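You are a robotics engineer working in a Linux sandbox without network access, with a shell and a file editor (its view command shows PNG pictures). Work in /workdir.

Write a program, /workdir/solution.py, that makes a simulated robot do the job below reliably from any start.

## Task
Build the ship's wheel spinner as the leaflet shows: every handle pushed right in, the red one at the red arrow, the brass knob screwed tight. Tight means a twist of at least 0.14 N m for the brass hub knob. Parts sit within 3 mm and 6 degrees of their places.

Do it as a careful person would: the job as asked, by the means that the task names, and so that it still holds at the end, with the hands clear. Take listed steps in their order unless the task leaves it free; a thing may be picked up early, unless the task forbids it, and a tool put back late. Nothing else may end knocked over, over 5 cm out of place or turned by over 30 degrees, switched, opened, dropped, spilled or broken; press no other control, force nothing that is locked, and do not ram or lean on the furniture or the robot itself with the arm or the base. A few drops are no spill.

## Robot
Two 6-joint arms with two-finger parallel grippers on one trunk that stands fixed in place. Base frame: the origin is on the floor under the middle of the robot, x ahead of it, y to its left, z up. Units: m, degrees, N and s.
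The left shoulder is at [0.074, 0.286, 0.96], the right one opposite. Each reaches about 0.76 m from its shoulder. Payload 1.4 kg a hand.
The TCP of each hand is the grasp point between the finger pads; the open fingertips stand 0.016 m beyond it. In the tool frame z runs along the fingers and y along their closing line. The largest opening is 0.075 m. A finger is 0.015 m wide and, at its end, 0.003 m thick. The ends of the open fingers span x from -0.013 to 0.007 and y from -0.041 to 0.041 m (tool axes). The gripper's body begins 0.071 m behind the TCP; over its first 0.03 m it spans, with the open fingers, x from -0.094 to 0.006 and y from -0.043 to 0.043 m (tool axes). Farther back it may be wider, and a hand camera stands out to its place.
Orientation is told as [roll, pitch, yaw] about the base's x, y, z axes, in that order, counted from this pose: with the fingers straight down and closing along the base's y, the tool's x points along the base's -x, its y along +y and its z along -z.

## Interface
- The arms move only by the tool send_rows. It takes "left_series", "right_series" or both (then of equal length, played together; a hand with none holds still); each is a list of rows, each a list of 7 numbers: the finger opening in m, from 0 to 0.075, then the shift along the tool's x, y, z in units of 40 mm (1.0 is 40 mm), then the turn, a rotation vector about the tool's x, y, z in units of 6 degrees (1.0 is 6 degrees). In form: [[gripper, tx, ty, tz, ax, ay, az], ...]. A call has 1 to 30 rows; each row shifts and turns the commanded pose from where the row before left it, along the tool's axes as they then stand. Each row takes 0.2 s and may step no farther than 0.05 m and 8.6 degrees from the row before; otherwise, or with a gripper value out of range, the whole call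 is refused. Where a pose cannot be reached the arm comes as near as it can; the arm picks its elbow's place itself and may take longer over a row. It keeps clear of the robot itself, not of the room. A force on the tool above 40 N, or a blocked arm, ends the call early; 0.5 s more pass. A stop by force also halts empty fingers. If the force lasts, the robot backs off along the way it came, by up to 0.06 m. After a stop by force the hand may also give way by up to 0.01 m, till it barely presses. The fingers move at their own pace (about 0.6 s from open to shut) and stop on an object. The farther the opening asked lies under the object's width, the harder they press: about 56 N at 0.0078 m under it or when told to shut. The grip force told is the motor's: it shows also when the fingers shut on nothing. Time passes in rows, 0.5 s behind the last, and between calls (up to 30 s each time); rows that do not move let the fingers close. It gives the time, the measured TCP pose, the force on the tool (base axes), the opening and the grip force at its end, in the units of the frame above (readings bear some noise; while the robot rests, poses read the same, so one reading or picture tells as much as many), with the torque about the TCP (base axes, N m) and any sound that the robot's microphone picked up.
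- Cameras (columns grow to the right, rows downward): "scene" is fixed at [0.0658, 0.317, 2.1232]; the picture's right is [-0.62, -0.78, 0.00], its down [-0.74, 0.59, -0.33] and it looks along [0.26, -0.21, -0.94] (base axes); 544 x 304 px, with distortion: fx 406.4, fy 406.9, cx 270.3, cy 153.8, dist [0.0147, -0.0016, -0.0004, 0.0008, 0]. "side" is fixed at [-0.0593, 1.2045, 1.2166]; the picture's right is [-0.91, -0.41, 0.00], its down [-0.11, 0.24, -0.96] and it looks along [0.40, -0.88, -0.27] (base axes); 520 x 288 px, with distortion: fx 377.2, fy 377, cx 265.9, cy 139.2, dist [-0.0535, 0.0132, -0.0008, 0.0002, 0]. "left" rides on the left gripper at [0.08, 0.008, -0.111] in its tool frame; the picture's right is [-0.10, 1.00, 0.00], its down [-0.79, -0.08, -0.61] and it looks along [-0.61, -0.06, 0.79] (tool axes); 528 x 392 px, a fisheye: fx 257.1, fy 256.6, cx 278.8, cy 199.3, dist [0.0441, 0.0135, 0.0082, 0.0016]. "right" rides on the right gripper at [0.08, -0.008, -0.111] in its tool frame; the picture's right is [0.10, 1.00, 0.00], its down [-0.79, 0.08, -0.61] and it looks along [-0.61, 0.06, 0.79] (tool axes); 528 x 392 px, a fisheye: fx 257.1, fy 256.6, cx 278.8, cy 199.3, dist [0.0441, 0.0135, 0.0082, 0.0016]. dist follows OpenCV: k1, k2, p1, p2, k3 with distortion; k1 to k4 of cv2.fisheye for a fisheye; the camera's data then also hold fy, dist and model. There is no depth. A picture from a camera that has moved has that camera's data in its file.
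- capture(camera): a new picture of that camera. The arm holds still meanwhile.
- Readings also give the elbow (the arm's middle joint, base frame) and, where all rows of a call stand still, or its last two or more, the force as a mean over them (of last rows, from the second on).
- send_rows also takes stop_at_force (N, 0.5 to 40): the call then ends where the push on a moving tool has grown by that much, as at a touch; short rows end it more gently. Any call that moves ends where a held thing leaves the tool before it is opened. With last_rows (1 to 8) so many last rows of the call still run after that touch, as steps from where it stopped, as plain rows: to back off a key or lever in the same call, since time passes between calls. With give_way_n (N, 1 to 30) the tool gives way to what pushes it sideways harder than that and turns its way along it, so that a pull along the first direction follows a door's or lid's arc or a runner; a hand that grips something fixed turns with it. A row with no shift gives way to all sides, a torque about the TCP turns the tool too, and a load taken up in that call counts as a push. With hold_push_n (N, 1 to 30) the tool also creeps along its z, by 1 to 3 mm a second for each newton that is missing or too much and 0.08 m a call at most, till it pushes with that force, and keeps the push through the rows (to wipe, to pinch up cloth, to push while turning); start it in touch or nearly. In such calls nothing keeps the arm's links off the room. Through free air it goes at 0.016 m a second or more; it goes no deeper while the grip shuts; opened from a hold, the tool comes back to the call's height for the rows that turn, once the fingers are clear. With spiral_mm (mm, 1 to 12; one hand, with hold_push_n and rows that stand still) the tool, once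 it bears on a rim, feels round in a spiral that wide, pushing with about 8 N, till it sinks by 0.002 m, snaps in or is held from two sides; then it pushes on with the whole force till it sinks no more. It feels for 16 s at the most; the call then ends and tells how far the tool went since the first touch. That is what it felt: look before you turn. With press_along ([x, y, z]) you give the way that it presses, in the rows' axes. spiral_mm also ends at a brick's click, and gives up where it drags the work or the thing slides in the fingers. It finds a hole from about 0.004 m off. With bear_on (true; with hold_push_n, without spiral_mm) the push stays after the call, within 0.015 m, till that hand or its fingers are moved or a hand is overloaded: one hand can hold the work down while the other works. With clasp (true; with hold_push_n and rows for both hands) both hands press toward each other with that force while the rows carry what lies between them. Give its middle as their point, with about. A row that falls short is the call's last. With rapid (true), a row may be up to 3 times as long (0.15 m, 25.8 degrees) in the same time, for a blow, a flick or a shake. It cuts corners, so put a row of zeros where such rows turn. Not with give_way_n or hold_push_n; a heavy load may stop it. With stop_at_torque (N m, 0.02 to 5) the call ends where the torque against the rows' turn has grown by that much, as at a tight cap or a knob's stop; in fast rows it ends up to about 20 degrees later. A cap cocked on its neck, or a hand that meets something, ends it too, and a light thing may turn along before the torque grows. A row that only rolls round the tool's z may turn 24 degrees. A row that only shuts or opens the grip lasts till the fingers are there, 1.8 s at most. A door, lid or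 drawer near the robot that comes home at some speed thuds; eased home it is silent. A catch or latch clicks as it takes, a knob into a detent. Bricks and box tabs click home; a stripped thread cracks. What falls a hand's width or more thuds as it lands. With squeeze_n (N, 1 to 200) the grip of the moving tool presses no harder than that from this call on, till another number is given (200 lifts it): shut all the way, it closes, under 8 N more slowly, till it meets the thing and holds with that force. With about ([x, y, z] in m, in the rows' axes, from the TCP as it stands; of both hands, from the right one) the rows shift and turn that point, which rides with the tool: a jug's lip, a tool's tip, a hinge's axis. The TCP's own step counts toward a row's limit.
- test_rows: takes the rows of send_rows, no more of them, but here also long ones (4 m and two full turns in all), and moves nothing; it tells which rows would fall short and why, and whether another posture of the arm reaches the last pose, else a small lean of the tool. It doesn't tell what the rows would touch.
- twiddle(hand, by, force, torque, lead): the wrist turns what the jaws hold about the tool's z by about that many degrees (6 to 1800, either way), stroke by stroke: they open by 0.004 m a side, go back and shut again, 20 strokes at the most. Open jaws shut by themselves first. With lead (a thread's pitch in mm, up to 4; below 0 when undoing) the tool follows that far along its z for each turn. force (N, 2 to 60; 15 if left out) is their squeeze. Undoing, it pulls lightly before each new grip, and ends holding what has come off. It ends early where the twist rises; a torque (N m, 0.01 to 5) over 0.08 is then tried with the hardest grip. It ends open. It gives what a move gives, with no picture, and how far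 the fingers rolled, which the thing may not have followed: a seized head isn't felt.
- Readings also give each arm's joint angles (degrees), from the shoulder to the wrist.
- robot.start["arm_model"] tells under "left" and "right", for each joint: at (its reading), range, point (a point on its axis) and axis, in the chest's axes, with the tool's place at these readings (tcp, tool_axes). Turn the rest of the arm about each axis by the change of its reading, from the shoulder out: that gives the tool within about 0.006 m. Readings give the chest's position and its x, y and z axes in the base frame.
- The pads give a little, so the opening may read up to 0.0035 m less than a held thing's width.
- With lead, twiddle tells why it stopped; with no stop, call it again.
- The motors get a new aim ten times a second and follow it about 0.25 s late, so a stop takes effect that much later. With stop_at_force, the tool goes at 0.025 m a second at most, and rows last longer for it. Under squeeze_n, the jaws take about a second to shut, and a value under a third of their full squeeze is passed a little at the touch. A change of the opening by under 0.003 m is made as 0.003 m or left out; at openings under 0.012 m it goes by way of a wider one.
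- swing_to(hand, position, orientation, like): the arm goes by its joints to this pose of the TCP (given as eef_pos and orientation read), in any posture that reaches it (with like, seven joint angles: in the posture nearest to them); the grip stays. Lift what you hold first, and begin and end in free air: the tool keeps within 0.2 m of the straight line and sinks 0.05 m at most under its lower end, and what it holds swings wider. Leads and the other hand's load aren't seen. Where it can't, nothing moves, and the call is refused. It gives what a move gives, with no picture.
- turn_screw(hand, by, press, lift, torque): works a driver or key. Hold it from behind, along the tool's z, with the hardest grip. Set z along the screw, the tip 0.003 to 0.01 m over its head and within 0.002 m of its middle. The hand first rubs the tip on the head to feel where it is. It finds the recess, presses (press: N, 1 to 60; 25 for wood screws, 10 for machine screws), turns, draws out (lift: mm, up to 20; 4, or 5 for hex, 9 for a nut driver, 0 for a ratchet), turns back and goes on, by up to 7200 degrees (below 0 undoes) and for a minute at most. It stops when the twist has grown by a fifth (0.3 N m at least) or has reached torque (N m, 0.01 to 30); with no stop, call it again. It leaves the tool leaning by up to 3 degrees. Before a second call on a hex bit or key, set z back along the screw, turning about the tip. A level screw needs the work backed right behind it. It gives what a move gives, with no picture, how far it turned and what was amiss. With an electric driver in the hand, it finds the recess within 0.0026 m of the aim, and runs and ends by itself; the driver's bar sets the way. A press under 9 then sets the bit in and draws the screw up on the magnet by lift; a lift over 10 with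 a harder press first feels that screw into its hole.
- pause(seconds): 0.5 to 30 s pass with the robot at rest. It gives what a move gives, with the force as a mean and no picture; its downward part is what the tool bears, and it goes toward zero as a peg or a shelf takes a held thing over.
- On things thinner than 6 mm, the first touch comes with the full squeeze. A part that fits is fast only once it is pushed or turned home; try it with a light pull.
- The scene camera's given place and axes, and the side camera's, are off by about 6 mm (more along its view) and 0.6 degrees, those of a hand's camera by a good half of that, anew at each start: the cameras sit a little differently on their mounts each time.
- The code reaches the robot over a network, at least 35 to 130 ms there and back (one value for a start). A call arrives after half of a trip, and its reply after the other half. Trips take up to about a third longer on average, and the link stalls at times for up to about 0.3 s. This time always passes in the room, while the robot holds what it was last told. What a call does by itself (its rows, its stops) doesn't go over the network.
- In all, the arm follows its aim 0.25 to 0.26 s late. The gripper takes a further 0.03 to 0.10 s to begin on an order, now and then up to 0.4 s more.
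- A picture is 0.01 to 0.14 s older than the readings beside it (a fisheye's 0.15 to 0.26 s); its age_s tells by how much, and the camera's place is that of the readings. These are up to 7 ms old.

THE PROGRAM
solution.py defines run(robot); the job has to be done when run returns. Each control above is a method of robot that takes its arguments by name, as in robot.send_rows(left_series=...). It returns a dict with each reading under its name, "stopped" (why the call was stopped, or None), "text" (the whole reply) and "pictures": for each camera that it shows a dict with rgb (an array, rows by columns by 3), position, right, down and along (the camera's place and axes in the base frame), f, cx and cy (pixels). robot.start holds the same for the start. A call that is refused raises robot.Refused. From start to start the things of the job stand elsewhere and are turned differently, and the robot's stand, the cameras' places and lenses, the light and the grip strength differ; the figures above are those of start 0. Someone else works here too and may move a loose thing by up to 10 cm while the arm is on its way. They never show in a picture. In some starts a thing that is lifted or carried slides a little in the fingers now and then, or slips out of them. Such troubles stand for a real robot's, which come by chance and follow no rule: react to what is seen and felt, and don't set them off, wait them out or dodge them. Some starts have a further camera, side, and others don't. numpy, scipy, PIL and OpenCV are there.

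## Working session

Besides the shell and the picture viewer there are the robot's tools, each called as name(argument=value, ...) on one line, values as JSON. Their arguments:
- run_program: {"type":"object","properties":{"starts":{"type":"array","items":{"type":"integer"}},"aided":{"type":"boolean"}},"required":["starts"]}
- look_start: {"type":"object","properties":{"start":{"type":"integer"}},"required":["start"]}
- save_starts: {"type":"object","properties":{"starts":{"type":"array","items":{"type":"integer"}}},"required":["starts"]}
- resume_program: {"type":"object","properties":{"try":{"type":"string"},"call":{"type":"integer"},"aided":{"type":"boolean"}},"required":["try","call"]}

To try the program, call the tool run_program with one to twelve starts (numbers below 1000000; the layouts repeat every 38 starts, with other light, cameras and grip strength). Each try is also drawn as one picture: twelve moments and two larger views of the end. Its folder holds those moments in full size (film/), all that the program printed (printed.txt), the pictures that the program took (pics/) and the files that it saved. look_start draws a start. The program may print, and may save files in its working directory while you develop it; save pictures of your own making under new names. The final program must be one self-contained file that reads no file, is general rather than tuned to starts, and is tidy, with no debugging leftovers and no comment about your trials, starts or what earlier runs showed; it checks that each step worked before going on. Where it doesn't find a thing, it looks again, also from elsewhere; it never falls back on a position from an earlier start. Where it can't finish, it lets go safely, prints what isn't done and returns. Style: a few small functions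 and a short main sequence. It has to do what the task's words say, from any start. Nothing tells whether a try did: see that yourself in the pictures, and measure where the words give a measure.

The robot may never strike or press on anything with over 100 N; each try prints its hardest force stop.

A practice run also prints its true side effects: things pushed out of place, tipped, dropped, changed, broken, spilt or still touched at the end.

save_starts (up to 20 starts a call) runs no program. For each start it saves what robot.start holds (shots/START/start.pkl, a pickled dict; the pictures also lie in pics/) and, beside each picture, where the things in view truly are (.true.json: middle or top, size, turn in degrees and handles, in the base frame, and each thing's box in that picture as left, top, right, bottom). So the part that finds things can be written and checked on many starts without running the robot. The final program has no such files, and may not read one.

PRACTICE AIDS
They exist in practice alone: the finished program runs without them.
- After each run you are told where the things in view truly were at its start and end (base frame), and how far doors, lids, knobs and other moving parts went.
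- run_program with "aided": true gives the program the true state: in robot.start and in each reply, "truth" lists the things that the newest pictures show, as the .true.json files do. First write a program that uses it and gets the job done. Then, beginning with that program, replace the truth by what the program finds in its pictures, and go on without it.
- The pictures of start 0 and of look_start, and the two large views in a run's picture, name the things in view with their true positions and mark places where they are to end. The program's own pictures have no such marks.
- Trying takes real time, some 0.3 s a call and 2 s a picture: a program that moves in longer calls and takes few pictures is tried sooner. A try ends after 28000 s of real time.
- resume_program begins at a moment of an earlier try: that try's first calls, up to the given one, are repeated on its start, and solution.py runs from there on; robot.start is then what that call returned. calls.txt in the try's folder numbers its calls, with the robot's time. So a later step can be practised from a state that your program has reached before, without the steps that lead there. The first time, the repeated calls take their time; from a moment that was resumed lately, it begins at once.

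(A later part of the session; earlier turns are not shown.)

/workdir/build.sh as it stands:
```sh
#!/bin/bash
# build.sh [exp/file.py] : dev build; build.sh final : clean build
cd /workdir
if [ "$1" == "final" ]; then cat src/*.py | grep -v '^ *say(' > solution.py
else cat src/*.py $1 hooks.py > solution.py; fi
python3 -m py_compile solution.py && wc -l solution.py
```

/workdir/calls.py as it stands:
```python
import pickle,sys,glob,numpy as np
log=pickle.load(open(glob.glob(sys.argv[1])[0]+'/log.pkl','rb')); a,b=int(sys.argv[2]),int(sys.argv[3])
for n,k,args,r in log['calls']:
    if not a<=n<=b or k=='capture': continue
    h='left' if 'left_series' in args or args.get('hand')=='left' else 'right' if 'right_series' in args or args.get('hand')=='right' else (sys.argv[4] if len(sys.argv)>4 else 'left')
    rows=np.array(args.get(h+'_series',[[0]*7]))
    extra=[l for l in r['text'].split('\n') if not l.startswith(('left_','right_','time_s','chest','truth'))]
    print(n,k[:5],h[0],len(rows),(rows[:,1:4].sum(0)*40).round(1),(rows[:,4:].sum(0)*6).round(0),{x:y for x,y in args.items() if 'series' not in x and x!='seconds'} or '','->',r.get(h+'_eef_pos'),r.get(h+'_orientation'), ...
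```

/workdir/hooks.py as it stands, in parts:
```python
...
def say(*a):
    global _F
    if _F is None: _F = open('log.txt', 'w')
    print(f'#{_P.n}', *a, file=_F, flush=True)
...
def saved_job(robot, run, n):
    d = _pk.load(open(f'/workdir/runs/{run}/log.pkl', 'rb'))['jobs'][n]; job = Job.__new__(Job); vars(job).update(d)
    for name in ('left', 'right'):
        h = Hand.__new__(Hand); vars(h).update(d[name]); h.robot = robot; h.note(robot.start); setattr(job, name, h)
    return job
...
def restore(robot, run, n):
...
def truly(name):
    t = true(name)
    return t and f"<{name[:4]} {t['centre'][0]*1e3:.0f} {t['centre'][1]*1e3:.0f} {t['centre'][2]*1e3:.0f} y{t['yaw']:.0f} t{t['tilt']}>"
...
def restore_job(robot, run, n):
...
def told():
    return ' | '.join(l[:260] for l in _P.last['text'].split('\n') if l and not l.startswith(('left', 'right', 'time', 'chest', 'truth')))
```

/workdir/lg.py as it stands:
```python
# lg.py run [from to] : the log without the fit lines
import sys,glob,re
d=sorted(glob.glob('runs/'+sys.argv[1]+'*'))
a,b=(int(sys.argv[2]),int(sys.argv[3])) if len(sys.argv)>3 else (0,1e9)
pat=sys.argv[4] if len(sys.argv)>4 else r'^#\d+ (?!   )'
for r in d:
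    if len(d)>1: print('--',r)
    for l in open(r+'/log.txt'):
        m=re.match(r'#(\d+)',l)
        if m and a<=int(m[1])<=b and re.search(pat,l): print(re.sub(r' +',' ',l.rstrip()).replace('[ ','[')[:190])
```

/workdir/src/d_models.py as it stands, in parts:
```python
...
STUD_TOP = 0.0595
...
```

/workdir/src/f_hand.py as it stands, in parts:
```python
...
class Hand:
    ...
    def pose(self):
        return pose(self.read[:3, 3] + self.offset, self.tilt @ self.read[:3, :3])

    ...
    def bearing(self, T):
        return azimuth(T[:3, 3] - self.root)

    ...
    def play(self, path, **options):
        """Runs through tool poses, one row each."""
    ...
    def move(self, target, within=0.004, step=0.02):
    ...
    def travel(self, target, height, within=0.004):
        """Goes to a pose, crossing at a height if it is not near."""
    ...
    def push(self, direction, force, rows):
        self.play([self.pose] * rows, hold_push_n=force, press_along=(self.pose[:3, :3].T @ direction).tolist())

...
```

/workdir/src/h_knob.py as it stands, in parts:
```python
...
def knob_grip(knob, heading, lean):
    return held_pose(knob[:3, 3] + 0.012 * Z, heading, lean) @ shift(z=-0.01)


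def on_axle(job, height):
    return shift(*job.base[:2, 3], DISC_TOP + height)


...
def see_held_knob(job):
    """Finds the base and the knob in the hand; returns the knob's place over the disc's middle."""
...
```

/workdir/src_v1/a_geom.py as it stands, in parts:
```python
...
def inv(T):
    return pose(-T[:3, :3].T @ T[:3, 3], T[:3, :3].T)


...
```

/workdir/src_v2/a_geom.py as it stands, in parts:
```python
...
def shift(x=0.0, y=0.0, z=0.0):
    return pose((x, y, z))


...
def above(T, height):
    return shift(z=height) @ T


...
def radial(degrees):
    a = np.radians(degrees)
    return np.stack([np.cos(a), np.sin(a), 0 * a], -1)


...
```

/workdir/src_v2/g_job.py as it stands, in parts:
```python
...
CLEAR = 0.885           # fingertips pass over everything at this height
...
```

```bash
cd /workdir; for s in 46 64 71 44; do echo "-- $s"; python3 lg.py 027_start$s 0 420 'over stud|FAILED|lean, swing|held' | head -70 | cut -c1-150; done
```

```text
-- 46
#41 lean, swing 10 50
#57 held [3.9 0.6 20.8] tilt [-0.2 -19.9] yaw -150.9
#76 held [3. -0.3 21.5] tilt [0. -9.7] yaw 135.9
#81 over stud 0.74 [-7.7 0.7 87.7] tilt [-0.1 0.4] yaw 81.0 <bras 408 217 875 y16 t0>
#84 over stud 0.74 [-0.4 -0.1 83.8] tilt [-0.1 0. ] yaw 81.5 <bras 415 215 871 y16 t0>
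#87 over stud 0.72 [1.6 0.8 63.8] tilt [0.1 -0.4] yaw 82.0 <bras 417 216 851 y16 t0>
#91 over stud 0.68 [0.6 0.7 62.7] tilt [0.3 -0.3] yaw 81.9 <bras 416 216 850 y16 t0>
#95 over stud 0.68 [-0.4 0.5 62.9] tilt [0.3 -0.1] yaw 82.1 <bras 415 216 850 y16 t0>
#98 over stud 0.65 [-0.9 0.1 57.8] tilt [0.3 -0.2] yaw 82.1 <bras 415 215 845 y16 t0>
#104 over stud 0.71 [1. -0.5 63.6] tilt [0.3 -0.1] yaw 82.3 <bras 417 215 851 y16 t0>
#107 over stud 0.69 [0.9 0.6 63.6] tilt [0.4 0. ] yaw 81.9 <bras 417 216 851 y16 t0>
#110 over stud 0.69 [0.7 0.9 60.2] tilt [0.3 -0.1] yaw 81.7 <bras 417 216 847 y16 t0>
#116 over stud 0.71 [-3.7 0.8 61.1] tilt [0.2 0.3] yaw 81.9 <bras 412 216 848 y16 t0>
#120 over stud 0.73 [-0.4 -0.7 63.7] tilt [0.2 -0.2] yaw 81.9 <bras 415 215 851 y16 t0>
#123 over stud 0.68 [-1.4 -0.6 59.5] tilt [0.1 -0.4] yaw 81.9 <bras 414 215 847 y16 t0>
#128 over stud 0.66 [1.6 0.5 62.9] tilt [0.2 -0. ] yaw 82.2 <bras 417 216 850 y17 t0>
#131 over stud 0.71 [2.9 1.4 64. ] tilt [0.3 -0.2] yaw 82.0 <bras 419 217 851 y16 t0>
#134 over stud 0.65 [2.3 1.6 60.2] tilt [0.3 -0.1] yaw 82.1 <bras 418 217 848 y16 t0>
#139 over stud 0.73 [-4.3 -1.3 61.9] tilt [0.2 0.2] yaw 82.3 <bras 411 214 849 y17 t0>
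#142 over stud 0.75 [-2.3 -1.8 63.9] tilt [0.1 -0. ] yaw 82.5 <bras 413 214 851 y17 t0>
#145 over stud 0.67 [-1.9 -1.8 60.2] tilt [0. -0.3] yaw 82.6 <bras 414 214 847 y17 t0>
#149 over stud 0.74 [-0.6 -1.8 62. ] tilt [0.1 -0.2] yaw 82.9 <bras 415 214 849 y17 t0>
#152 over stud 0.69 [-0.2 0.3 63.1] tilt [0.1 -0.1] yaw 82.8 <bras 416 216 850 y16 t0>
#155 over stud 0.66 [-0.6 0.2 58.4] tilt [-0. -0.2] yaw 82.4 <bras 415 216 846 y16 t0>
#160 over stud 0.68 [3.5 3.5 62.5] tilt [0.5 -0. ] yaw 82.5 <bras 419 219 850 y16 t1>
#163 over stud 0.66 [2.3 3.8 60.2] tilt [0.5 0.1] yaw 82.4 <bras 418 219 848 y16 t1>
#169 over stud 0.74 [-4.2 -2.8 61.6] tilt [0.2 -0.1] yaw 82.6 <bras 411 213 849 y17 t0>
#172 over stud 0.75 [-4.2 -2.7 60.2] tilt [0.2 -0.2] yaw 82.3 <bras 411 213 847 y17 t0>
#172 FAILED fit_knob the knob does not go onto the stud
#179 lean, swing 10 50
#193 held [2.6 -0.2 21.8] tilt [0.3 -9.7] yaw 134.7
#194 send_rows stopped: stopped in row 6 (left hand): the held thing left the tool; the commanded pose is now the measured one
#194 FAILED fit_knob a part slipped out of the fingers
#197 lean, swing 10 50
#210 held [2.3 -0.2 20.7] tilt [0.2 -9.9] yaw 134.3
#215 over stud 0.75 [-6.5 3.4 87.5] tilt [0.1 0.8] yaw 82.5 <bras 410 219 874 y10 t1>
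#218 over stud 0.79 [-0.3 0.6 83.8] tilt [0.3 0.1] yaw 82.0 <bras 415 216 871 y10 t0>
#222 over stud 0.7 [-0.9 0.5 61.8] tilt [0.3 0.2] yaw 81.9 <bras 415 216 849 y10 t1>
#225 over stud 0.69 [0.6 -0. 62.7] tilt [0.2 0.1] yaw 82.3 <bras 416 215 850 y10 t0>
#228 over stud 0.7 [0.9 -0.1 60.1] tilt [0.2 -0.1] yaw 82.2 <bras 416 215 847 y10 t0>
#233 over stud 0.67 [1. -0.2 62.6] tilt [0.2 0.1] yaw 82.3 <bras 417 215 850 y10 t0>
#236 over stud 0.69 [1.5 -0.2 63.8] tilt [0.2 0.1] yaw 82.3 <bras 417 215 851 y10 t0>
#239 over stud 0.67 [1.1 0.9 63.8] tilt [0.3 0.2] yaw 82.3 <bras 417 216 851 y10 t0>
#242 over stud 0.69 [1.1 1.4 60.2] tilt [0.3 -0.1] yaw 82.3 <bras 417 217 847 y10 t0>
#248 over stud 0.74 [-1.8 0.1 63.5] tilt [0.4 0.3] yaw 82.2 <bras 414 216 851 y10 t1>
#252 over stud 0.77 [-2.1 -0. 62.9] tilt [0.3 0.3] yaw 82.7 <bras 414 215 850 y10 t1>
#255 over stud 0.66 [-0.3 -0.6 64. ] tilt [0.3 0. ] yaw 83.1 <bras 415 215 851 y10 t0>
#258 over stud 0.7 [-1.4 -0.9 62.8] tilt [0.3 0.1] yaw 82.9 <bras 414 215 850 y10 t0>
#261 over stud 0.7 [-1. -1. 57.9] tilt [0.3 -0.3] yaw 82.1 <bras 415 214 845 y10 t0>
#267 over stud 0.67 [1.3 0.1 62.4] tilt [0. 0.2] yaw 81.7 <bras 417 216 850 y10 t0>
#271 over stud 0.69 [2.4 0.8 64.2] tilt [0.1 0.3] yaw 82.0 <bras 418 216 851 y10 t0>
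#275 over stud 0.69 [2.4 3. 63.3] tilt [0.5 -0.1] yaw 82.5 <bras 418 218 851 y10 t0>
#280 over stud 0.74 [1.7 2.6 63.3] tilt [0.3 0. ] yaw 82.7 <bras 417 218 851 y10 t0>
#283 over stud 0.79 [2.9 1.9 63.4] tilt [0.1 0.1] yaw 83.3 <bras 418 217 851 y10 t0>
#286 over stud 0.65 [2.3 2.1 60.2] tilt [0.1 0.1] yaw 83.0 <bras 418 217 847 y10 t0>
#292 over stud 0.72 [-2.6 -2.1 63.1] tilt [0.2 0.2] yaw 82.8 <bras 413 213 850 y10 t0>
#295 over stud 0.74 [-2. -2.1 60.2] tilt [0.1 -0.2] yaw 82.1 <bras 414 213 847 y10 t0>
#301 over stud 0.64 [-0.8 -0.3 62.8] tilt [0.1 0.4] yaw 82.1 <bras 415 215 850 y10 t1>
#304 over stud 0.62 [-1. -0.1 58.1] tilt [0.2 0.5] yaw 81.8 <bras 415 215 845 y10 t1>
#309 over stud 0.81 [4.1 3.9 63.3] tilt [0.4 0.1] yaw 82.5 <bras 420 219 851 y10 t0>
#312 over stud 0.74 [4. 3.9 63.4] tilt [0.4 0. ] yaw 81.7 <bras 420 219 851 y10 t0>
#315 over stud 0.77 [3.9 3.7 63.4] tilt [0.4 0.1] yaw 82.3 <bras 420 219 851 y10 t0>
#319 over stud 0.77 [4. 3. 64.3] tilt [0.3 -0.2] yaw 82.9 <bras 420 218 852 y10 t0>
#322 over stud 0.63 [3.8 2.3 60.2] tilt [0.3 -0.3] yaw 82.9 <bras 420 218 848 y10 t0>
#326 over stud 0.72 [-4. -2. 62.1] tilt [0.4 -0.1] yaw 82.0 <bras 412 213 849 y10 t0>
#329 over stud 0.77 [-5.2 -2.1 60.1] tilt [0.4 -0.1] yaw 82.0 <bras 410 213 847 y10 t0>
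#329 FAILED fit_knob the knob does not go onto the stud
#336 lean, swing 10 50
#349 held [1.5 -0. 22.2] tilt [0.1 -10.2] yaw 134.2
#354 over stud 0.79 [-8. 1.3 87.3] tilt [-0.1 0.9] yaw 82.6 <bras 408 217 875 y10 t1>
-- 64
#41 lean, swing 10 50
#57 held [0.5 0.3 20.6] tilt [0.2 -9.8] yaw -165.0
#77 held [3.4 -0.4 22. ] tilt [0.1 -10.3] yaw 135.0
#82 over stud 0.87 [1.8 0.7 91.4] tilt [-0.2 0.2] yaw 56.7 <bras 398 39 878 y26 t1>
#88 over stud 0.61 [-1. -0.8 61.9] tilt [0.1 0.7] yaw 57.1 <bras 396 37 849 y26 t1>
#91 over stud 0.65 [-0.1 0.6 63.9] tilt [-0. 0.3] yaw 57.1 <bras 397 39 851 y25 t1>
#94 over stud 0.56 [0.7 0.1 60.1] tilt [-0.2 0. ] yaw 57.1 <bras 397 38 847 y25 t0>
#98 over stud 0.62 [1.1 0.4 63. ] tilt [0.2 0.4] yaw 57.6 <bras 398 38 850 y25 t1>
#101 over stud 0.6 [0.4 1.1 60.2] tilt [0.3 0.5] yaw 57.9 <bras 397 39 847 y25 t1>
#107 over stud 0.7 [-2.4 2.3 61. ] tilt [0.3 0.6] yaw 58.3 <bras 394 40 848 y26 t1>
#110 over stud 0.67 [-1.2 -0.2 63.3] tilt [0.1 0.3] yaw 58.2 <bras 395 38 851 y26 t1>
#113 over stud 0.64 [-1.2 -0.9 58.9] tilt [-0.1 0.2] yaw 58.5 <bras 395 37 846 y26 t0>
#119 over stud 0.62 [1.4 0. 62.2] tilt [0.2 0.6] yaw 58.8 <bras 398 38 849 y25 t1>
#123 over stud 0.66 [2.3 0.5 64. ] tilt [0.2 0.6] yaw 59.3 <bras 399 38 851 y26 t1>
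#126 over stud 0.66 [1.8 1. 60.2] tilt [-0. 0.3] yaw 59.3 <bras 398 39 847 y26 t1>
#132 over stud 0.77 [-1.6 -0. 64.9] tilt [-0.2 0.2] yaw 59.5 <bras 395 38 852 y26 t0>
#135 over stud 0.68 [-1.7 -0.3 64.5] tilt [-0.1 0.3] yaw 59.3 <bras 395 38 852 y26 t0>
#138 over stud 0.68 [-3.3 -0.6 63.6] tilt [-0. 0.3] yaw 59.2 <bras 393 37 851 y26 t1>
#141 over stud 0.68 [-3.3 -1.1 60.2] tilt [-0.1 0.3] yaw 58.9 <bras 393 37 848 y26 t0>
#147 over stud 0.69 [-2.5 0.6 62.2] tilt [0.2 0.7] yaw 58.3 <bras 394 38 849 y25 t1>
#150 over stud 0.66 [0. -0.8 64. ] tilt [-0. 0.2] yaw 58.9 <bras 397 37 851 y25 t0>
#153 over stud 0.63 [0.6 -1.3 60.2] tilt [-0.2 0.1] yaw 58.6 <bras 397 37 847 y25 t0>
#159 over stud 0.64 [4.4 1.2 61.5] tilt [0.2 0.7] yaw 58.6 <bras 401 39 849 y26 t1>
#162 over stud 0.67 [3.2 2.3 60.1] tilt [0.3 0.6] yaw 58.9 <bras 400 40 847 y26 t1>
#167 over stud 0.67 [-3.9 1.3 62.2] tilt [0.2 0.3] yaw 59.4 <bras 393 39 850 y26 t1>
#170 over stud 0.72 [-4. -1.2 64.4] tilt [-0. 0.1] yaw 58.8 <bras 393 37 852 y26 t0>
#173 over stud 0.75 [-4.4 -1.3 60.2] tilt [-0.1 0. ] yaw 58.7 <bras 392 37 848 y26 t0>
#173 FAILED fit_knob the knob does not go onto the stud
#180 lean, swing 10 50
#194 held [1.4 -0.5 21.1] tilt [0.1 -9.8] yaw 134.9
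#199 over stud 0.88 [0.4 1.1 86.4] tilt [-0.3 -0.1] yaw 56.7 <bras 397 39 873 y26 t0>
#203 over stud 0.68 [0.3 1.2 63. ] tilt [0.2 -0.1] yaw 56.7 <bras 397 39 850 y26 t0>
#206 over stud 0.66 [0.9 0.3 63.1] tilt [0.1 -0.2] yaw 56.7 <bras 398 38 850 y26 t0>
#209 over stud 0.69 [0.7 -0.2 63.2] tilt [0.1 -0.1] yaw 56.5 <bras 398 38 850 y26 t0>
#212 over stud 0.64 [-0.9 -0.5 56.9] tilt [0.1 0.2] yaw 56.6 <bras 396 37 844 y26 t0>
#388 held [-3.9 -0. 10.1] tilt [-0. -19.9] yaw -180.0
-- 71
#54 lean, swing 15 50
#70 held [5.4 0.2 20.6] tilt [0. -28.6] yaw -146.1
#91 held [1.5 -0.6 21.9] tilt [-0.2 -15. ] yaw 146.2
#96 over stud 0.71 [-3. 5.1 86.3] tilt [0.5 1. ] yaw 68.6 <bras 503 191 875 y7 t1>
#99 over stud 0.76 [-1. 2.9 80.8] tilt [0.1 0.6] yaw 69.5 <bras 505 188 869 y8 t1>
#103 over stud 0.78 [0.4 -2.1 63.6] tilt [-0.4 -0.1] yaw 69.5 <bras 506 183 852 y7 t0>
#109 over stud 0.8 [0.4 -0.1 65.1] tilt [-0.3 0.3] yaw 70.1 <bras 506 186 854 y7 t0>
#112 over stud 0.75 [-1.6 0.5 58.8] tilt [-0.2 0.6] yaw 70.4 <bras 505 186 848 y7 t0>
#118 over stud 0.82 [0.8 1.3 63.3] tilt [-0. 0.1] yaw 70.6 <bras 507 187 852 y7 t0>
#121 over stud 0.83 [-0.6 1.5 58.8] tilt [-0. -0.] yaw 70.5 <bras 506 187 847 y7 t0>
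#125 over stud 0.8 [-0.8 -2. 63.1] tilt [-0.3 0.1] yaw 70.9 <bras 505 184 852 y7 t0>
#128 over stud 0.75 [-1.7 -1.7 63.3] tilt [-0.2 0.2] yaw 71.0 <bras 504 184 852 y7 t0>
#131 over stud 0.81 [-2. -0.4 63.3] tilt [-0.3 0.2] yaw 71.8 <bras 504 185 852 y7 t0>
#134 over stud 0.8 [-2.6 -0.1 58.8] tilt [-0.3 0.1] yaw 71.6 <bras 504 185 847 y7 t0>
#139 over stud 0.81 [1.1 2.4 62.4] tilt [-0.1 0.5] yaw 71.3 <bras 507 188 851 y7 t0>
#143 over stud 0.83 [2.3 2. 62.9] tilt [-0.1 0.2] yaw 71.4 <bras 508 187 852 y7 t0>
#146 over stud 0.76 [2.4 2. 58.8] tilt [-0.2 -0. ] yaw 71.5 <bras 509 187 847 y7 t0>
#150 over stud 0.76 [-2.5 -1.1 63.6] tilt [-0.4 0.1] yaw 72.1 <bras 504 185 852 y8 t0>
#153 over stud 0.92 [-3.8 -1. 58.8] tilt [-0.4 0.2] yaw 72.4 <bras 502 185 848 y8 t0>
#158 over stud 0.73 [-0.2 -1.8 63. ] tilt [-0.3 0.2] yaw 72.4 <bras 506 184 852 y7 t0>
#161 over stud 0.83 [-0.2 -1.2 62.9] tilt [-0.3 0.3] yaw 72.5 <bras 506 184 851 y7 t0>
#166 over stud 0.78 [-0.4 1.2 63.3] tilt [-0.3 -0.1] yaw 72.5 <bras 506 187 852 y7 t0>
#169 over stud 0.8 [-0.4 1.3 63.4] tilt [-0.3 -0.1] yaw 72.4 <bras 506 187 852 y7 t0>
#174 over stud 0.81 [0.7 0.5 64.2] tilt [-0.3 0.1] yaw 72.7 <bras 507 186 853 y8 t0>
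#177 over stud 0.76 [-0.5 0.7 58.8] tilt [-0.3 0.1] yaw 72.7 <bras 506 186 847 y8 t0>
#183 over stud 0.76 [3.9 1.2 64.3] tilt [-0.3 0. ] yaw 72.9 <bras 510 187 853 y7 t0>
#188 over stud 0.81 [2.9 2.6 63.2] tilt [-0.2 0.3] yaw 72.9 <bras 509 188 852 y7 t0>
#191 over stud 0.71 [2.2 2.8 58.8] tilt [-0.2 0.2] yaw 73.0 <bras 509 188 847 y7 t0>
#197 over stud 0.81 [-1.9 -2.4 65.6] tilt [-0.5 -0.3] yaw 73.3 <bras 504 183 854 y8 t0>
#200 over stud 0.86 [-4. -2.1 63.1] tilt [-0.3 0.2] yaw 73.4 <bras 502 183 852 y8 t0>
#203 over stud 0.85 [-5. -2. 58.9] tilt [-0.3 0.3] yaw 73.6 <bras 501 184 847 y8 t0>
#203 FAILED fit_knob the knob does not go onto the stud
#212 lean, swing 10 50
#225 held [1.4 -0.2 21.1] tilt [0.1 -9.9] yaw 151.0
#230 over stud 0.74 [-3.6 7.8 84.2] tilt [1.1 1. ] yaw 64.6 <bras 503 193 872 y7 t1>
#233 over stud 0.59 [1.5 3. 82.7] tilt [0.5 -0. ] yaw 64.7 <bras 508 188 871 y8 t1>
#239 over stud 0.72 [1.3 -1.7 64.2] tilt [0.1 0. ] yaw 64.1 <bras 508 184 853 y8 t0>
#244 over stud 0.74 [-0.7 -0.5 63.6] tilt [-0.1 -0.1] yaw 64.2 <bras 506 185 852 y7 t0>
#247 over stud 0.77 [0.1 -0.2 57.8] tilt [-0.1 -0.4] yaw 64.3 <bras 506 185 846 y7 t1>
#253 over stud 0.79 [1.1 0.7 63.1] tilt [0.1 0.1] yaw 64.3 <bras 507 186 851 y8 t0>
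#256 over stud 0.79 [1.1 0.8 57.5] tilt [-0.1 -0.1] yaw 64.6 <bras 507 186 846 y8 t0>
#260 over stud 0.75 [0.2 0.7 63.6] tilt [0.3 -0.1] yaw 64.3 <bras 506 186 852 y8 t0>
#266 over stud 0.72 [-2.9 -1.2 62.1] tilt [0.1 0.3] yaw 64.6 <bras 504 184 850 y8 t0>
#272 over stud 0.74 [1.2 -2.1 66.3] tilt [0. -0.4] yaw 64.7 <bras 507 184 855 y8 t1>
#275 over stud 0.77 [-1.9 -1.3 63.2] tilt [0.2 0.2] yaw 64.8 <bras 505 184 851 y8 t0>
#278 over stud 0.75 [-2.9 -1. 59.2] tilt [0.1 0.1] yaw 64.9 <bras 503 185 847 y8 t0>
#284 over stud 0.79 [2.5 2. 62.6] tilt [0.2 0.2] yaw 64.8 <bras 509 188 851 y7 t0>
#287 over stud 0.79 [1.1 2.3 59.2] tilt [0.1 0.2] yaw 64.7 <bras 508 188 847 y7 t0>
#293 over stud 0.75 [-3.8 -0.6 60.5] tilt [0.2 0.4] yaw 65.2 <bras 503 185 849 y8 t0>
#296 over stud 0.8 [-2. -1.4 62.8] tilt [0.1 0.1] yaw 65.3 <bras 504 184 851 y8 t0>
#299 over stud 0.79 [-2.7 -1.2 59.2] tilt [0.1 0.1] yaw 65.5 <bras 504 184 847 y8 t0>
#305 over stud 0.84 [-1.8 -1.1 62.1] tilt [0.2 0.4] yaw 65.5 <bras 504 185 850 y8 t0>
#309 over stud 0.75 [0.4 -0.8 64.3] tilt [0.2 0. ] yaw 65.5 <bras 507 185 853 y8 t0>
#312 over stud 0.69 [0.7 0.3 56.6] tilt [0.2 -0.2] yaw 65.4 <bras 507 186 845 y8 t1>
-- 44
#45 lean, swing 35 30
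#62 held [2.4 0.5 20.9] tilt [0.1 -19.4] yaw -172.8
#81 held [7.1 -0.4 19.3] tilt [-0.1 -33.1] yaw 118.8
#86 over stud 0.41 [-0.5 -13.2 84.9] tilt [-0. -0.7] yaw 57.1 <bras 548 21 872 y175 t1>
#89 over stud 0.64 [1.2 -0.2 81.5] tilt [-0.1 -0.1] yaw 58.1 <bras 550 34 869 y176 t0>
#94 over stud 0.46 [1.2 -0.6 63.5] tilt [-0.3 0.2] yaw 57.1 <bras 550 34 851 y175 t0>
#100 over stud 0.53 [0.3 0.4 62.5] tilt [-0.1 0.4] yaw 57.5 <bras 549 35 850 y176 t0>
#103 over stud 0.4 [-2.4 2.7 60.1] tilt [-0. 0.1] yaw 58.2 <bras 548 36 847 y176 t0>
#107 over stud 0.45 [3.5 -0. 63.4] tilt [-0. 0.5] yaw 57.8 <bras 553 34 851 y176 t0>
#113 over stud 0.46 [0.6 1.2 61.6] tilt [-0. 0.7] yaw 58.0 <bras 550 36 849 y176 t1>
#116 over stud 0.46 [2.3 0.1 64.2] tilt [-0.1 0.3] yaw 57.4 <bras 552 34 852 y176 t0>
#119 over stud 0.39 [0.3 0.5 60.1] tilt [0. -0.2] yaw 57.3 <bras 551 34 848 y175 t0>
#123 over stud 0.46 [0.1 -1.4 62.6] tilt [-0.3 0.5] yaw 57.2 <bras 549 33 850 y176 t1>
#129 over stud 0.44 [-4.9 2.1 61.4] tilt [-0.1 0.7] yaw 57.4 <bras 546 35 849 y176 t1>
#135 over stud 0.5 [0.9 -0.4 62.4] tilt [0.3 0.5] yaw 56.9 <bras 550 34 850 y175 t0>
#139 over stud 0.45 [-4.3 1.1 62.4] tilt [-0.2 0.1] yaw 57.1 <bras 547 35 850 y176 t0>
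#145 over stud 0.42 [0.8 -1. 65.4] tilt [-0.1 0.3] yaw 57.4 <bras 551 32 853 y176 t0>
#150 over stud 0.47 [-0. -1.6 63.7] tilt [-0.3 0.1] yaw 57.5 <bras 549 33 851 y176 t0>
#153 over stud 0.43 [-2.2 -1.2 60.1] tilt [-0.3 -0.4] yaw 57.4 <bras 549 33 848 y175 t1>
#158 over stud 0.53 [5.3 0.1 62.2] tilt [0.2 0.5] yaw 57.3 <bras 555 34 850 y175 t0>
#164 over stud 0.47 [4.8 0.6 65.7] tilt [-0.3 0.1] yaw 57.4 <bras 554 35 853 y176 t0>
#170 over stud 0.49 [3.6 -0.5 64. ] tilt [-0.2 0.1] yaw 57.4 <bras 553 34 851 y175 t0>
#173 over stud 0.38 [3. 0. 60.2] tilt [0. -0.4] yaw 57.6 <bras 553 34 848 y176 t1>
#179 over stud 0.53 [-4.4 2.6 62. ] tilt [-0. 0.8] yaw 57.7 <bras 546 36 849 y175 t1>
#185 over stud 0.45 [-5.2 0.3 60. ] tilt [0.3 0.5] yaw 57.7 <bras 545 34 847 y175 t0>
#191 over stud 0.45 [-5. -3.4 62.7] tilt [-0.2 0.5] yaw 57.8 <bras 545 33 850 y175 t1>
#196 over stud 0.54 [-0.9 2.2 64.6] tilt [-0.1 0.3] yaw 57.3 <bras 548 37 852 y175 t0>
#202 over stud 0.4 [-5.8 2.6 63. ] tilt [-0.1 0.4] yaw 57.4 <bras 546 36 850 y175 t0>
#208 over stud 0.38 [-3.4 0.3 62.6] tilt [-0.1 0.4] yaw 57.6 <bras 549 34 850 y175 t0>
#211 over stud 0.45 [-2. -0.3 60.2] tilt [0.3 -0.1] yaw 57.9 <bras 548 34 847 y175 t0>
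#215 over stud 0.48 [0.7 -3.6 62.2] tilt [-0.2 0.7] yaw 57.9 <bras 551 33 849 y175 t1>
#221 over stud 0.56 [-2.2 5.1 60.3] tilt [0.3 0.8] yaw 57.5 <bras 548 39 848 y175 t1>
#227 over stud 0.48 [-1.2 1.1 60.3] tilt [0.4 0.8] yaw 58.4 <bras 549 35 848 y175 t1>
#231 over stud 0.45 [2.2 -1.5 65.4] tilt [-0.4 -0.2] yaw 58.4 <bras 552 33 853 y175 t1>
#235 over stud 0.5 [-0.1 -0.1 63. ] tilt [-0.1 0.3] yaw 58.3 <bras 549 34 850 y175 t0>
#238 over stud 0.53 [-0.1 -0. 60.2] tilt [-0.3 -0.1] yaw 58.2 <bras 549 34 848 y175 t0>
#244 over stud 0.47 [4.5 0.2 61.9] tilt [0.2 0.7] yaw 57.7 <bras 553 35 849 y175 t1>
#247 over stud 0.42 [4.3 0.1 60.1] tilt [0.2 0.4] yaw 57.4 <bras 553 35 847 y175 t0>
#253 over stud 0.44 [-5.8 3.2 64. ] tilt [0. 0.6] yaw 57.4 <bras 545 37 851 y175 t0>
#259 over stud 0.46 [-3. -1.7 63.4] tilt [-0.3 0.3] yaw 57.1 <bras 546 32 851 y175 t0>
#265 over stud 0.42 [-7.4 0.9 64.5] tilt [-0.2 0.2] yaw 57.4 <bras 544 34 852 y175 t0>
#271 over stud 0.54 [-0.1 -3.1 66. ] tilt [-0.3 0.1] yaw 57.4 <bras 549 31 853 y175 t0>
#275 over stud 0.38 [-7. 1.8 62.7] tilt [0. 0.2] yaw 57.2 <bras 544 34 850 y172 t4>
#279 over stud 0.39 [-5.7 -0.3 63.2] tilt [0. 0.4] yaw 57.4 <bras 546 33 850 y172 t4>
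#282 over stud 0.44 [-2.4 -0.5 56.7] tilt [0.1 0.3] yaw 57.1 <bras 546 34 844 y172 t4>
```

```bash
cd /workdir; cat exp/spiral.py; grep -n spiral exp/*.py | head; cat exp/steps.py; python3 calls.py runs/027_start46 92 99 left 200
```

```text
def run(robot):
    job, log = restore_job(robot, '025_start2', 344)
    hand = job.right
    f = [f for f in log['fits'] if f['tag'][0] == 344 and f['model'] == 'handle_model'][-1]
    hand.held = inv([n for n in log['notes'] if n['tag'][0] == 344][0]['tool']) @ f['T']
    def centre(depth, within, aside):
        for _ in range(4):
            hand.move(in_hole(job.wheel, depth) @ shift(0, *aside) @ inv(hand.held), within, 0.01)
            if np.hypot(*see_held_handle(job, 0.3)[1:] - aside) < within: return
    for aside in ((0, 0), (0, -2.5), (2.5, 0), (0, 2.5), (-2.5, 0), (0, 0), (2, 2), (-2, -2), (0, 0)):
        aside = np.array(aside) / 1000
        say('== aside', aside)
        centre(-0.012, 0.002, aside)
        centre(-0.003, 0.001, aside)
        hand.play([hand.pose] * 10, hold_push_n=8, press_along=(hand.pose[:3, :3].T @ in_hole(job.wheel, 0)[:3, 0]).tolist(), spiral_mm=4)
        say('spiral', told())
        see_held_handle(job, 0.3)
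        see_spinner(job, job.left, job.left.look())
        hand.play(hand.line(in_hole(job.wheel, -0.02) @ inv(hand.held), 0.005))
        see_spinner(job, job.left, job.left.look())
        see_held_handle(job, 1)
exp/knob.py:160:    L.play([L.pose] * 10, hold_push_n=8, press_along=down(), spiral_mm=4); say(robot.last['text'][-600:])
exp/spiral.py:15:        hand.play([hand.pose] * 10, hold_push_n=8, press_along=(hand.pose[:3, :3].T @ in_hole(job.wheel, 0)[:3, 0]).tolist(), spiral_mm=4)
exp/spiral.py:16:        say('spiral', told())

def run(robot):
    L = Hand(robot, 'left')
    L.move(held_pose((.51, .10, .88), -24, 20))
    for name, d in (('out', radial(-24)), ('side', radial(66)), ('up', Z)):
        for size, seq in ((.0005, [1] * 6 + [-1] * 8 + [0] * 2), (.002, [1] * 3 + [-1] * 3 + [1, -1, 1, -1])):
            p0 = L.pose[:3, 3].copy(); cmd = 0; out = []
            for s in seq:
                L.play([shift(*d * size * s) @ L.pose]); cmd += size * s
                e = (L.pose[:3, 3] - p0 - d * cmd) @ np.column_stack([radial(-24), radial(66), Z]) * 1e3
                out.append(f'{cmd*1e3:.1f}:({e[0]:.1f},{e[1]:.1f},{e[2]:.1f})')
            say(name, ' '.join(out))
    for wait in (0, 4):
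      for d in (Z, radial(-24), radial(66)):
        p0 = L.pose[:3, 3].copy(); out = []
        for s in (1, -1, 1, -1):
            T = shift(*d * .01 * s) @ L.pose
            L.play(L.line(T, .003) + [T] * wait)
            e = (L.pose[:3, 3] - p0 - d * .01 * (s > 0)) @ np.column_stack([radial(-24), radial(66), Z]) * 1e3
            L.note(robot.pause(seconds=1))
            e2 = (L.pose[:3, 3] - p0 - d * .01 * (s > 0)) @ np.column_stack([radial(-24), radial(66), Z]) * 1e3
            out.append(f'{s}:{e.round(1)}{e2.round(1)}')
        say(wait, ' '.join(out))
92 send_ l 1 [ 0.7 -0.2 -1. ] [ 0.  0. -0.]  -> [0.4174, 0.2147, 0.8601] [0.2, -9.7, 36.5] [-4.4, 2.6, -0.9] [0.01, -0.04, -0.04] 0.0304 left joints allow a turn about the tool's z of: [170.0, -70.0]
93 send_ l 1 [ 0.9  0.4 -0.5] [0. 0. 0.]  -> [0.416, 0.2149, 0.8599] [0.3, -9.6, 36.5] [4.3, -0.8, -0.3] [-0.02, -0.04, -0.05] 0.0304 left joints allow a turn about the tool's z of: [170.0, -70.0]
94 pause l 1 [0 0 0] [0 0 0]  -> [0.416, 0.2149, 0.8599] [0.3, -9.6, 36.5] [3.9, -0.3, -1.1] [0.0, 0.02, -0.06] 0.0304 
96 send_ l 5 [ 0. -0.  0.] [ 0. -0.  0.] {'hold_push_n': 4, 'press_along': [0.17326024129247963, -0.0026600126494053587, 0.984872485715779]} -> [0.4154, 0.2145, 0.8543] [0.3, -9.6, 36.5] [-0.1, 1.0, 1.7] [0.03, 0.04, -0.02] 0.0304 left joints allow a turn about the tool's z of: [170.0, -70.0]
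97 pause l 1 [0 0 0] [0 0 0]  -> [0.4153, 0.2145, 0.8543] [0.3, -9.6, 36.5] [0.2, 0.1, 2.0] [0.01, 0.07, -0.02] 0.0304 
99 send_ l 1 [-3.1 -0.6 -5.2] [0. 0. 0.]  -> [0.4181, 0.2152, 0.8591] [0.1, -9.6, 36.7] [-4.1, 1.5, -2.8] [-0.05, -0.03, 0.06] 0.0304 left joints allow a turn about the tool's z of: [170.0, -70.0]
```

```bash
cd /workdir; sed -n 145,175p exp/knob.py; grep -l -i "spiral\|feel" runs/*/log.txt runs/*/printed.txt 2>/dev/null | head; grep -h -i -A2 "felt\|spiral\|sank\|sink" runs/00[89]*/printed.txt runs/01[0-3]*/printed.txt runs/00[89]*/log.txt runs/01[0-3]*/log.txt 2>/dev/null | cut -c1-400 | head -20
```

```text
    held = L.held = pick_knob(L, spot, L.bearing(spot), lean)
    L.move(up(L.pose, .06))
    head = L.bearing(base)
    L.move(knob_grip(shift(*L.base[:2, 3], DISC_TOP + WHEEL_TOP + .045), head + 30, lean))
    R.opening = .075
    R.move(held_pose(base[:3, 3] - .15 * radial(R.bearing(base)) + .09 * Z, R.bearing(base), 35))
    say('right at', desc(R.pose))
    for h in (.04, .02):
        goal = shift(*L.base[:2, 3], DISC_TOP + WHEEL_TOP + h)
        T = knob_grip(goal, head + 30, lean)
        L.move(shift(*(goal[:3, 3] - (T @ held)[:3, 3])) @ T, .001)
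        k = stereo(L, R, L.pose @ held)
    down = lambda: (L.pose[:3, :3].T @ -Z).tolist()
    L.play(L.line(shift(*(L.base[:2, 3] - k[:2, 3]), -.006) @ L.pose, .003))
    k = stereo(L, R, L.pose @ held)
    L.play([L.pose] * 10, hold_push_n=8, press_along=down(), spiral_mm=4); say(robot.last['text'][-600:])
    k = stereo(L, R, L.pose @ held)
    c = L.base[:3, 3]
    def spin(T, a): return shift(*c) @ turn(Z, a) @ shift(*-c) @ T
    for i in range(6):
        L.play([spin(L.pose, -a) for a in np.arange(7.5, 61, 7.5)], stop_at_torque=.2, hold_push_n=6, press_along=down())
        say('stroke', desc(L.pose), L.force, L.torque)
        k = stereo(L, R, L.pose @ held)
        L.grip(.045)
        L.move(knob_grip(k, head + 30, lean), .002)
        k = stereo(L, R, k)
        c = k[:3, 3]
        L.grip(0)
        L.held = held = inv(L.pose) @ k
    L.grip(.045)
    L.move(up(L.pose, .05))
runs/026_start2/log.txt
```

```bash
cd /workdir; cat > exp/stud.py <<'EOF'
def run(robot):
    RUN, N, lean, swing = '027_start46', 95, 10, 50
    job = saved_job(robot, RUN, max(k for k in _pk.load(open(f'/workdir/runs/{RUN}/log.pkl', 'rb'))['jobs'] if k <= N))
    j2, log = restore_job(robot, RUN, N) if False else (None, _pk.load(open(f'/workdir/runs/{RUN}/log.pkl', 'rb')))
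    (L, R), _ = restore(robot, RUN, N)
    hand = job.left
    hand.tilt, hand.offset, hand.opening = L.tilt, L.offset, 0
    f = [f for f in log['fits'] if f['tag'][0] == N and f['model'] == 'knob_model'][-1]
    hand.held = inv(hand.pose) @ f['T']
    heading = hand.bearing(job.base) + swing
    see_held_knob(job)
    def centre(height, within, aside=np.zeros(3)):
        for _ in range(3):
            T = knob_grip(on_axle(job, height), heading, lean)
            hand.travel(shift(*aside + (on_axle(job, height) - T @ hand.held)[:3, 3]) @ T, CLEAR + 0.015, within)
            if np.hypot(*(see_held_knob(job) - aside)[:2]) < within:
                return
    for mode in ('spiral', 'wipe'):
      for aside in ((1, 1), (-2, 0), (2, -1), (0, 2), (0, -2)):
        say('==', mode, aside)
        centre(STUD_TOP + 0.004, 0.0015, np.r_[aside, 0] / 1000)
        down = (hand.pose[:3, :3].T @ -Z).tolist()
        if mode == 'spiral':
            hand.play([hand.pose] * 10, hold_push_n=5, press_along=down, spiral_mm=3)
        else:
            hand.push(-Z, 4, 4)
            a = np.linspace(0, 1, 29)[1:]
            hand.play([shift(*0.004 * f * radial(3 * 360 * f)) @ hand.pose for f in a], hold_push_n=3, press_along=down)
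        say(mode, told())
        see_held_knob(job)
        say('base', truly('numb'))
        hand.move(above(hand.pose, 0.012), 0.004, 0.004)
        see_held_knob(job)
EOF
./build.sh exp/stud.py
```

```text
1552 solution.py
```

resume_program(try="027_start46", call=95, aided=true)

```text
start 46: the program ran to its end; ended at 345 s after 122 calls; force stops 0; side effects: wheel knob is still touched; picture: runs/028_start46/film.png
truly, at the start (base frame, m): numbered spinner base middle [0.415, 0.215, 0.797], turned 93.0 degrees; ship wheel middle [0.453, 0.556, 0.78], turned 61.0 degrees; wheel handle middle [0.357, -0.031, 0.788], turned 173.0 degrees; wheel handle middle [0.359, -0.156, 0.788], turned 173.0 degrees; wheel handle middle [0.415, -0.03, 0.788], turned 173.0 degrees; red wheel handle middle [0.417, -0.155, 0.788], turned 173.0 degrees; wheel handle middle [0.473, -0.029, 0.788], turned 173.0 degrees; wheel handle middle [0.475, -0.154, 0.788], turned 173.0 degrees; brass hub knob middle [0.525, -0.061, 0.781], turned -89.0 degrees; side plate middle [0.43, -0.49, 0.77], turned -90.0 degrees; handle board middle [0.438, -0.093, 0.773], turned -89.0 degrees
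truly, at the end (base frame, m): numbered spinner base middle [0.413, 0.217, 0.797], turned 94.0 degrees; ship wheel middle [0.413, 0.217, 0.811], turned 5.0 degrees; wheel handle middle [0.357, -0.031, 0.788], turned 180.0 degrees; wheel handle middle [0.359, -0.156, 0.788], turned 180.0 degrees; wheel handle middle [0.415, -0.03, 0.788], turned 180.0 degrees; red wheel handle middle [0.417, -0.155, 0.788], turned 180.0 degrees; wheel handle middle [0.473, -0.029, 0.788], turned 180.0 degrees; wheel handle middle [0.475, -0.154, 0.788], turned 180.0 degrees; brass hub knob middle [0.412, 0.215, 0.858], turned 20.0 degrees; side plate middle [0.43, -0.49, 0.77], turned -90.0 degrees; spinner leaflet middle [0.72, 0.23, 0.893], turned -90.0 degrees; handle board middle [0.438, -0.093, 0.773], turned -89.0 degrees; wheel board middle [0.453, 0.556, 0.771], turned -89.0 degrees; wrapped lifebuoy biscuit middle [0.694, -0.337, 0.831], turned -119.0 degrees; striped menu card middle [0.677, -0.204, 0.799], turned -121.0 degrees; wrapped lifebuoy biscuit middle [0.695, -0.336, 0.813], turned -122.0 degrees
calls 122 cpu 23 robot time 345.4
```

```bash
cd /workdir; python3 lg.py 028_start46 0 420 'over stud|FAILED|==|spiral|wipe|base <' | cut -c1-300; grep -h "spiral" runs/028_start46/log.txt | cut -c1-500
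```

```text
#2 over stud 0.67 [-0.4 0.5 62.8] tilt [0.3 -0.1] yaw 82.0 <bras 415 216 850 y16 t0>
#2 == spiral (1, 1)
#5 over stud 0.71 [0.6 0.4 64. ] tilt [0.3 -0.2] yaw 82.1 <bras 416 216 851 y16 t0>
#6 spiral the left tool went since the first touch: [-0.0013, -0.0005, -0.0055]
#8 over stud 0.75 [0.7 0.2 54.5] tilt [0.2 -0.8] yaw 81.6 <bras 415 215 843 y19 t0>
#8 base <numb 415 215 797 y93 t0>
#12 over stud 0.75 [1.2 -0.1 66.2] tilt [0.2 -0.3] yaw 82.1 <bras 414 215 855 y19 t0>
#12 == spiral (-2, 0)
#15 over stud 0.74 [-2.5 0.5 64.2] tilt [0.3 -0.1] yaw 81.8 <bras 410 216 853 y19 t1>
#16 spiral the left tool went since the first touch: [0.0, -0.0004, -0.0001]
#18 over stud 0.75 [-1.6 0.3 58.9] tilt [0.6 -1.5] yaw 81.8 <bras 411 215 847 y20 t1>
#18 base <numb 413 215 797 y93 t0>
#22 over stud 0.8 [-3.1 -1.4 71. ] tilt [0.5 -1.1] yaw 81.8 <bras 410 214 859 y19 t0>
#22 == spiral (2, -1)
#26 over stud 0.7 [2.6 -2.2 63.7] tilt [0. -0.3] yaw 81.5 <bras 415 213 852 y19 t0>
#27 spiral the left tool went since the first touch: [-0.0003, -0.0002, 0.0001]
#29 over stud 0.72 [3.6 -2.4 59. ] tilt [0.1 -1.7] yaw 81.7 <bras 416 213 848 y19 t1>
#29 base <numb 413 215 797 y93 t0>
#33 over stud 0.75 [0.5 -1.4 69.6] tilt [0.2 -0.9] yaw 81.5 <bras 413 214 858 y19 t0>
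#33 == spiral (0, 2)
#37 over stud 0.75 [0.4 1.9 63.6] tilt [0.1 -0.6] yaw 81.5 <bras 413 217 852 y19 t0>
#38 spiral the left tool went since the first touch: [-0.0002, -0.0017, -0.0054]
#40 over stud 0.81 [1.8 0.8 53.4] tilt [-0.3 -1.8] yaw 80.5 <bras 413 215 843 y19 t0>
#40 base <numb 413 215 797 y93 t0>
#44 over stud 0.8 [1.6 0.3 64.5] tilt [-0.4 -1.4] yaw 80.5 <bras 412 215 854 y19 t0>
#44 == spiral (0, -2)
#48 over stud 0.83 [0.2 -1.4 64.4] tilt [-0.2 -0.2] yaw 80.5 <bras 411 213 854 y19 t2>
#49 spiral the left tool went since the first touch: [-0.0002, -0.0001, -0.0001]
#51 over stud 0.81 [0.3 -1.3 57.8] tilt [-0.2 -2.1] yaw 81.3 <bras 410 213 847 y20 t0>
#51 base <numb 412 215 797 y93 t0>
#55 over stud 0.8 [-2.5 -0.3 69. ] tilt [-0. -1.6] yaw 81.7 <bras 408 214 859 y20 t0>
#55 == wipe (1, 1)
#61 over stud 0.8 [0.4 2. 62.8] tilt [0.3 0.1] yaw 80.6 <bras 411 216 852 y19 t2>
#63 wipe
#65 over stud 0.53 [1.4 1. 53. ] tilt [-0.3 0.3] yaw 80.5 <bras 412 215 843 y19 t0>
#65 base <numb 412 215 797 y93 t0>
#69 over stud 0.66 [0.8 1.4 64.8] tilt [-0.1 0.4] yaw 80.6 <bras 413 216 855 y19 t0>
#69 == wipe (-2, 0)
#73 over stud 0.64 [-1.9 0.5 63.4] tilt [0.1 -0.4] yaw 81.4 <bras 410 215 853 y19 t1>
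#75 wipe
#77 over stud 0.6 [-0.6 0.2 57.4] tilt [0.6 -0.4] yaw 81.6 <bras 411 215 847 y19 t1>
#77 base <numb 413 216 797 y93 t0>
#81 over stud 0.68 [-0.5 0.4 68.7] tilt [0.6 -0. ] yaw 81.5 <bras 411 215 859 y19 t1>
#81 == wipe (2, -1)
#85 over stud 0.66 [2. -1.3 63.8] tilt [0.1 -0.3] yaw 81.4 <bras 413 213 854 y19 t1>
#87 wipe
#89 over stud 0.7 [2.2 -1.2 57.5] tilt [-0. 0.5] yaw 81.0 <bras 414 213 847 y19 t0>
#89 base <numb 413 216 797 y93 t0>
#93 over stud 0.63 [3.3 -1. 70.6] tilt [0. 0.5] yaw 81.3 <bras 415 214 861 y19 t0>
#93 == wipe (0, 2)
#96 over stud 0.7 [-1.6 1.6 63.1] tilt [-0. 0.2] yaw 81.2 <bras 410 216 853 y19 t0>
#99 over stud 0.61 [-0.3 1.6 63.2] tilt [-0.1 -0.1] yaw 81.0 <bras 411 216 853 y19 t0>
#101 wipe
#103 over stud 0.61 [1.7 1.1 52.8] tilt [0.2 -0.2] yaw 81.0 <bras 413 216 843 y19 t0>
#103 base <numb 413 216 797 y94 t0>
#107 over stud 0.67 [3.2 1. 64. ] tilt [0.1 -0.5] yaw 81.3 <bras 415 217 854 y19 t0>
#107 == wipe (0, -2)
#111 over stud 0.75 [0.5 -0.1 65.2] tilt [0.3 -0. ] yaw 81.2 <bras 412 215 855 y19 t0>
#114 over stud 0.74 [-0.7 -1.1 62.2] tilt [0.2 -0.1] yaw 81.5 <bras 411 214 852 y20 t0>
#116 wipe
#118 over stud 0.69 [-0.3 -1.4 57.2] tilt [1. 0.1] yaw 81.8 <bras 411 214 847 y19 t1>
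#118 base <numb 413 217 797 y94 t0>
#122 over stud 0.72 [0. -0.8 68.2] tilt [0.9 0.4] yaw 81.8 <bras 412 215 858 y20 t1>
#2 == spiral (1, 1)
#6 spiral the left tool went since the first touch: [-0.0013, -0.0005, -0.0055]
#12 == spiral (-2, 0)
#16 spiral the left tool went since the first touch: [0.0, -0.0004, -0.0001]
#22 == spiral (2, -1)
#27 spiral the left tool went since the first touch: [-0.0003, -0.0002, 0.0001]
#33 == spiral (0, 2)
#38 spiral the left tool went since the first touch: [-0.0002, -0.0017, -0.0054]
#44 == spiral (0, -2)
#49 spiral the left tool went since the first touch: [-0.0002, -0.0001, -0.0001]
```

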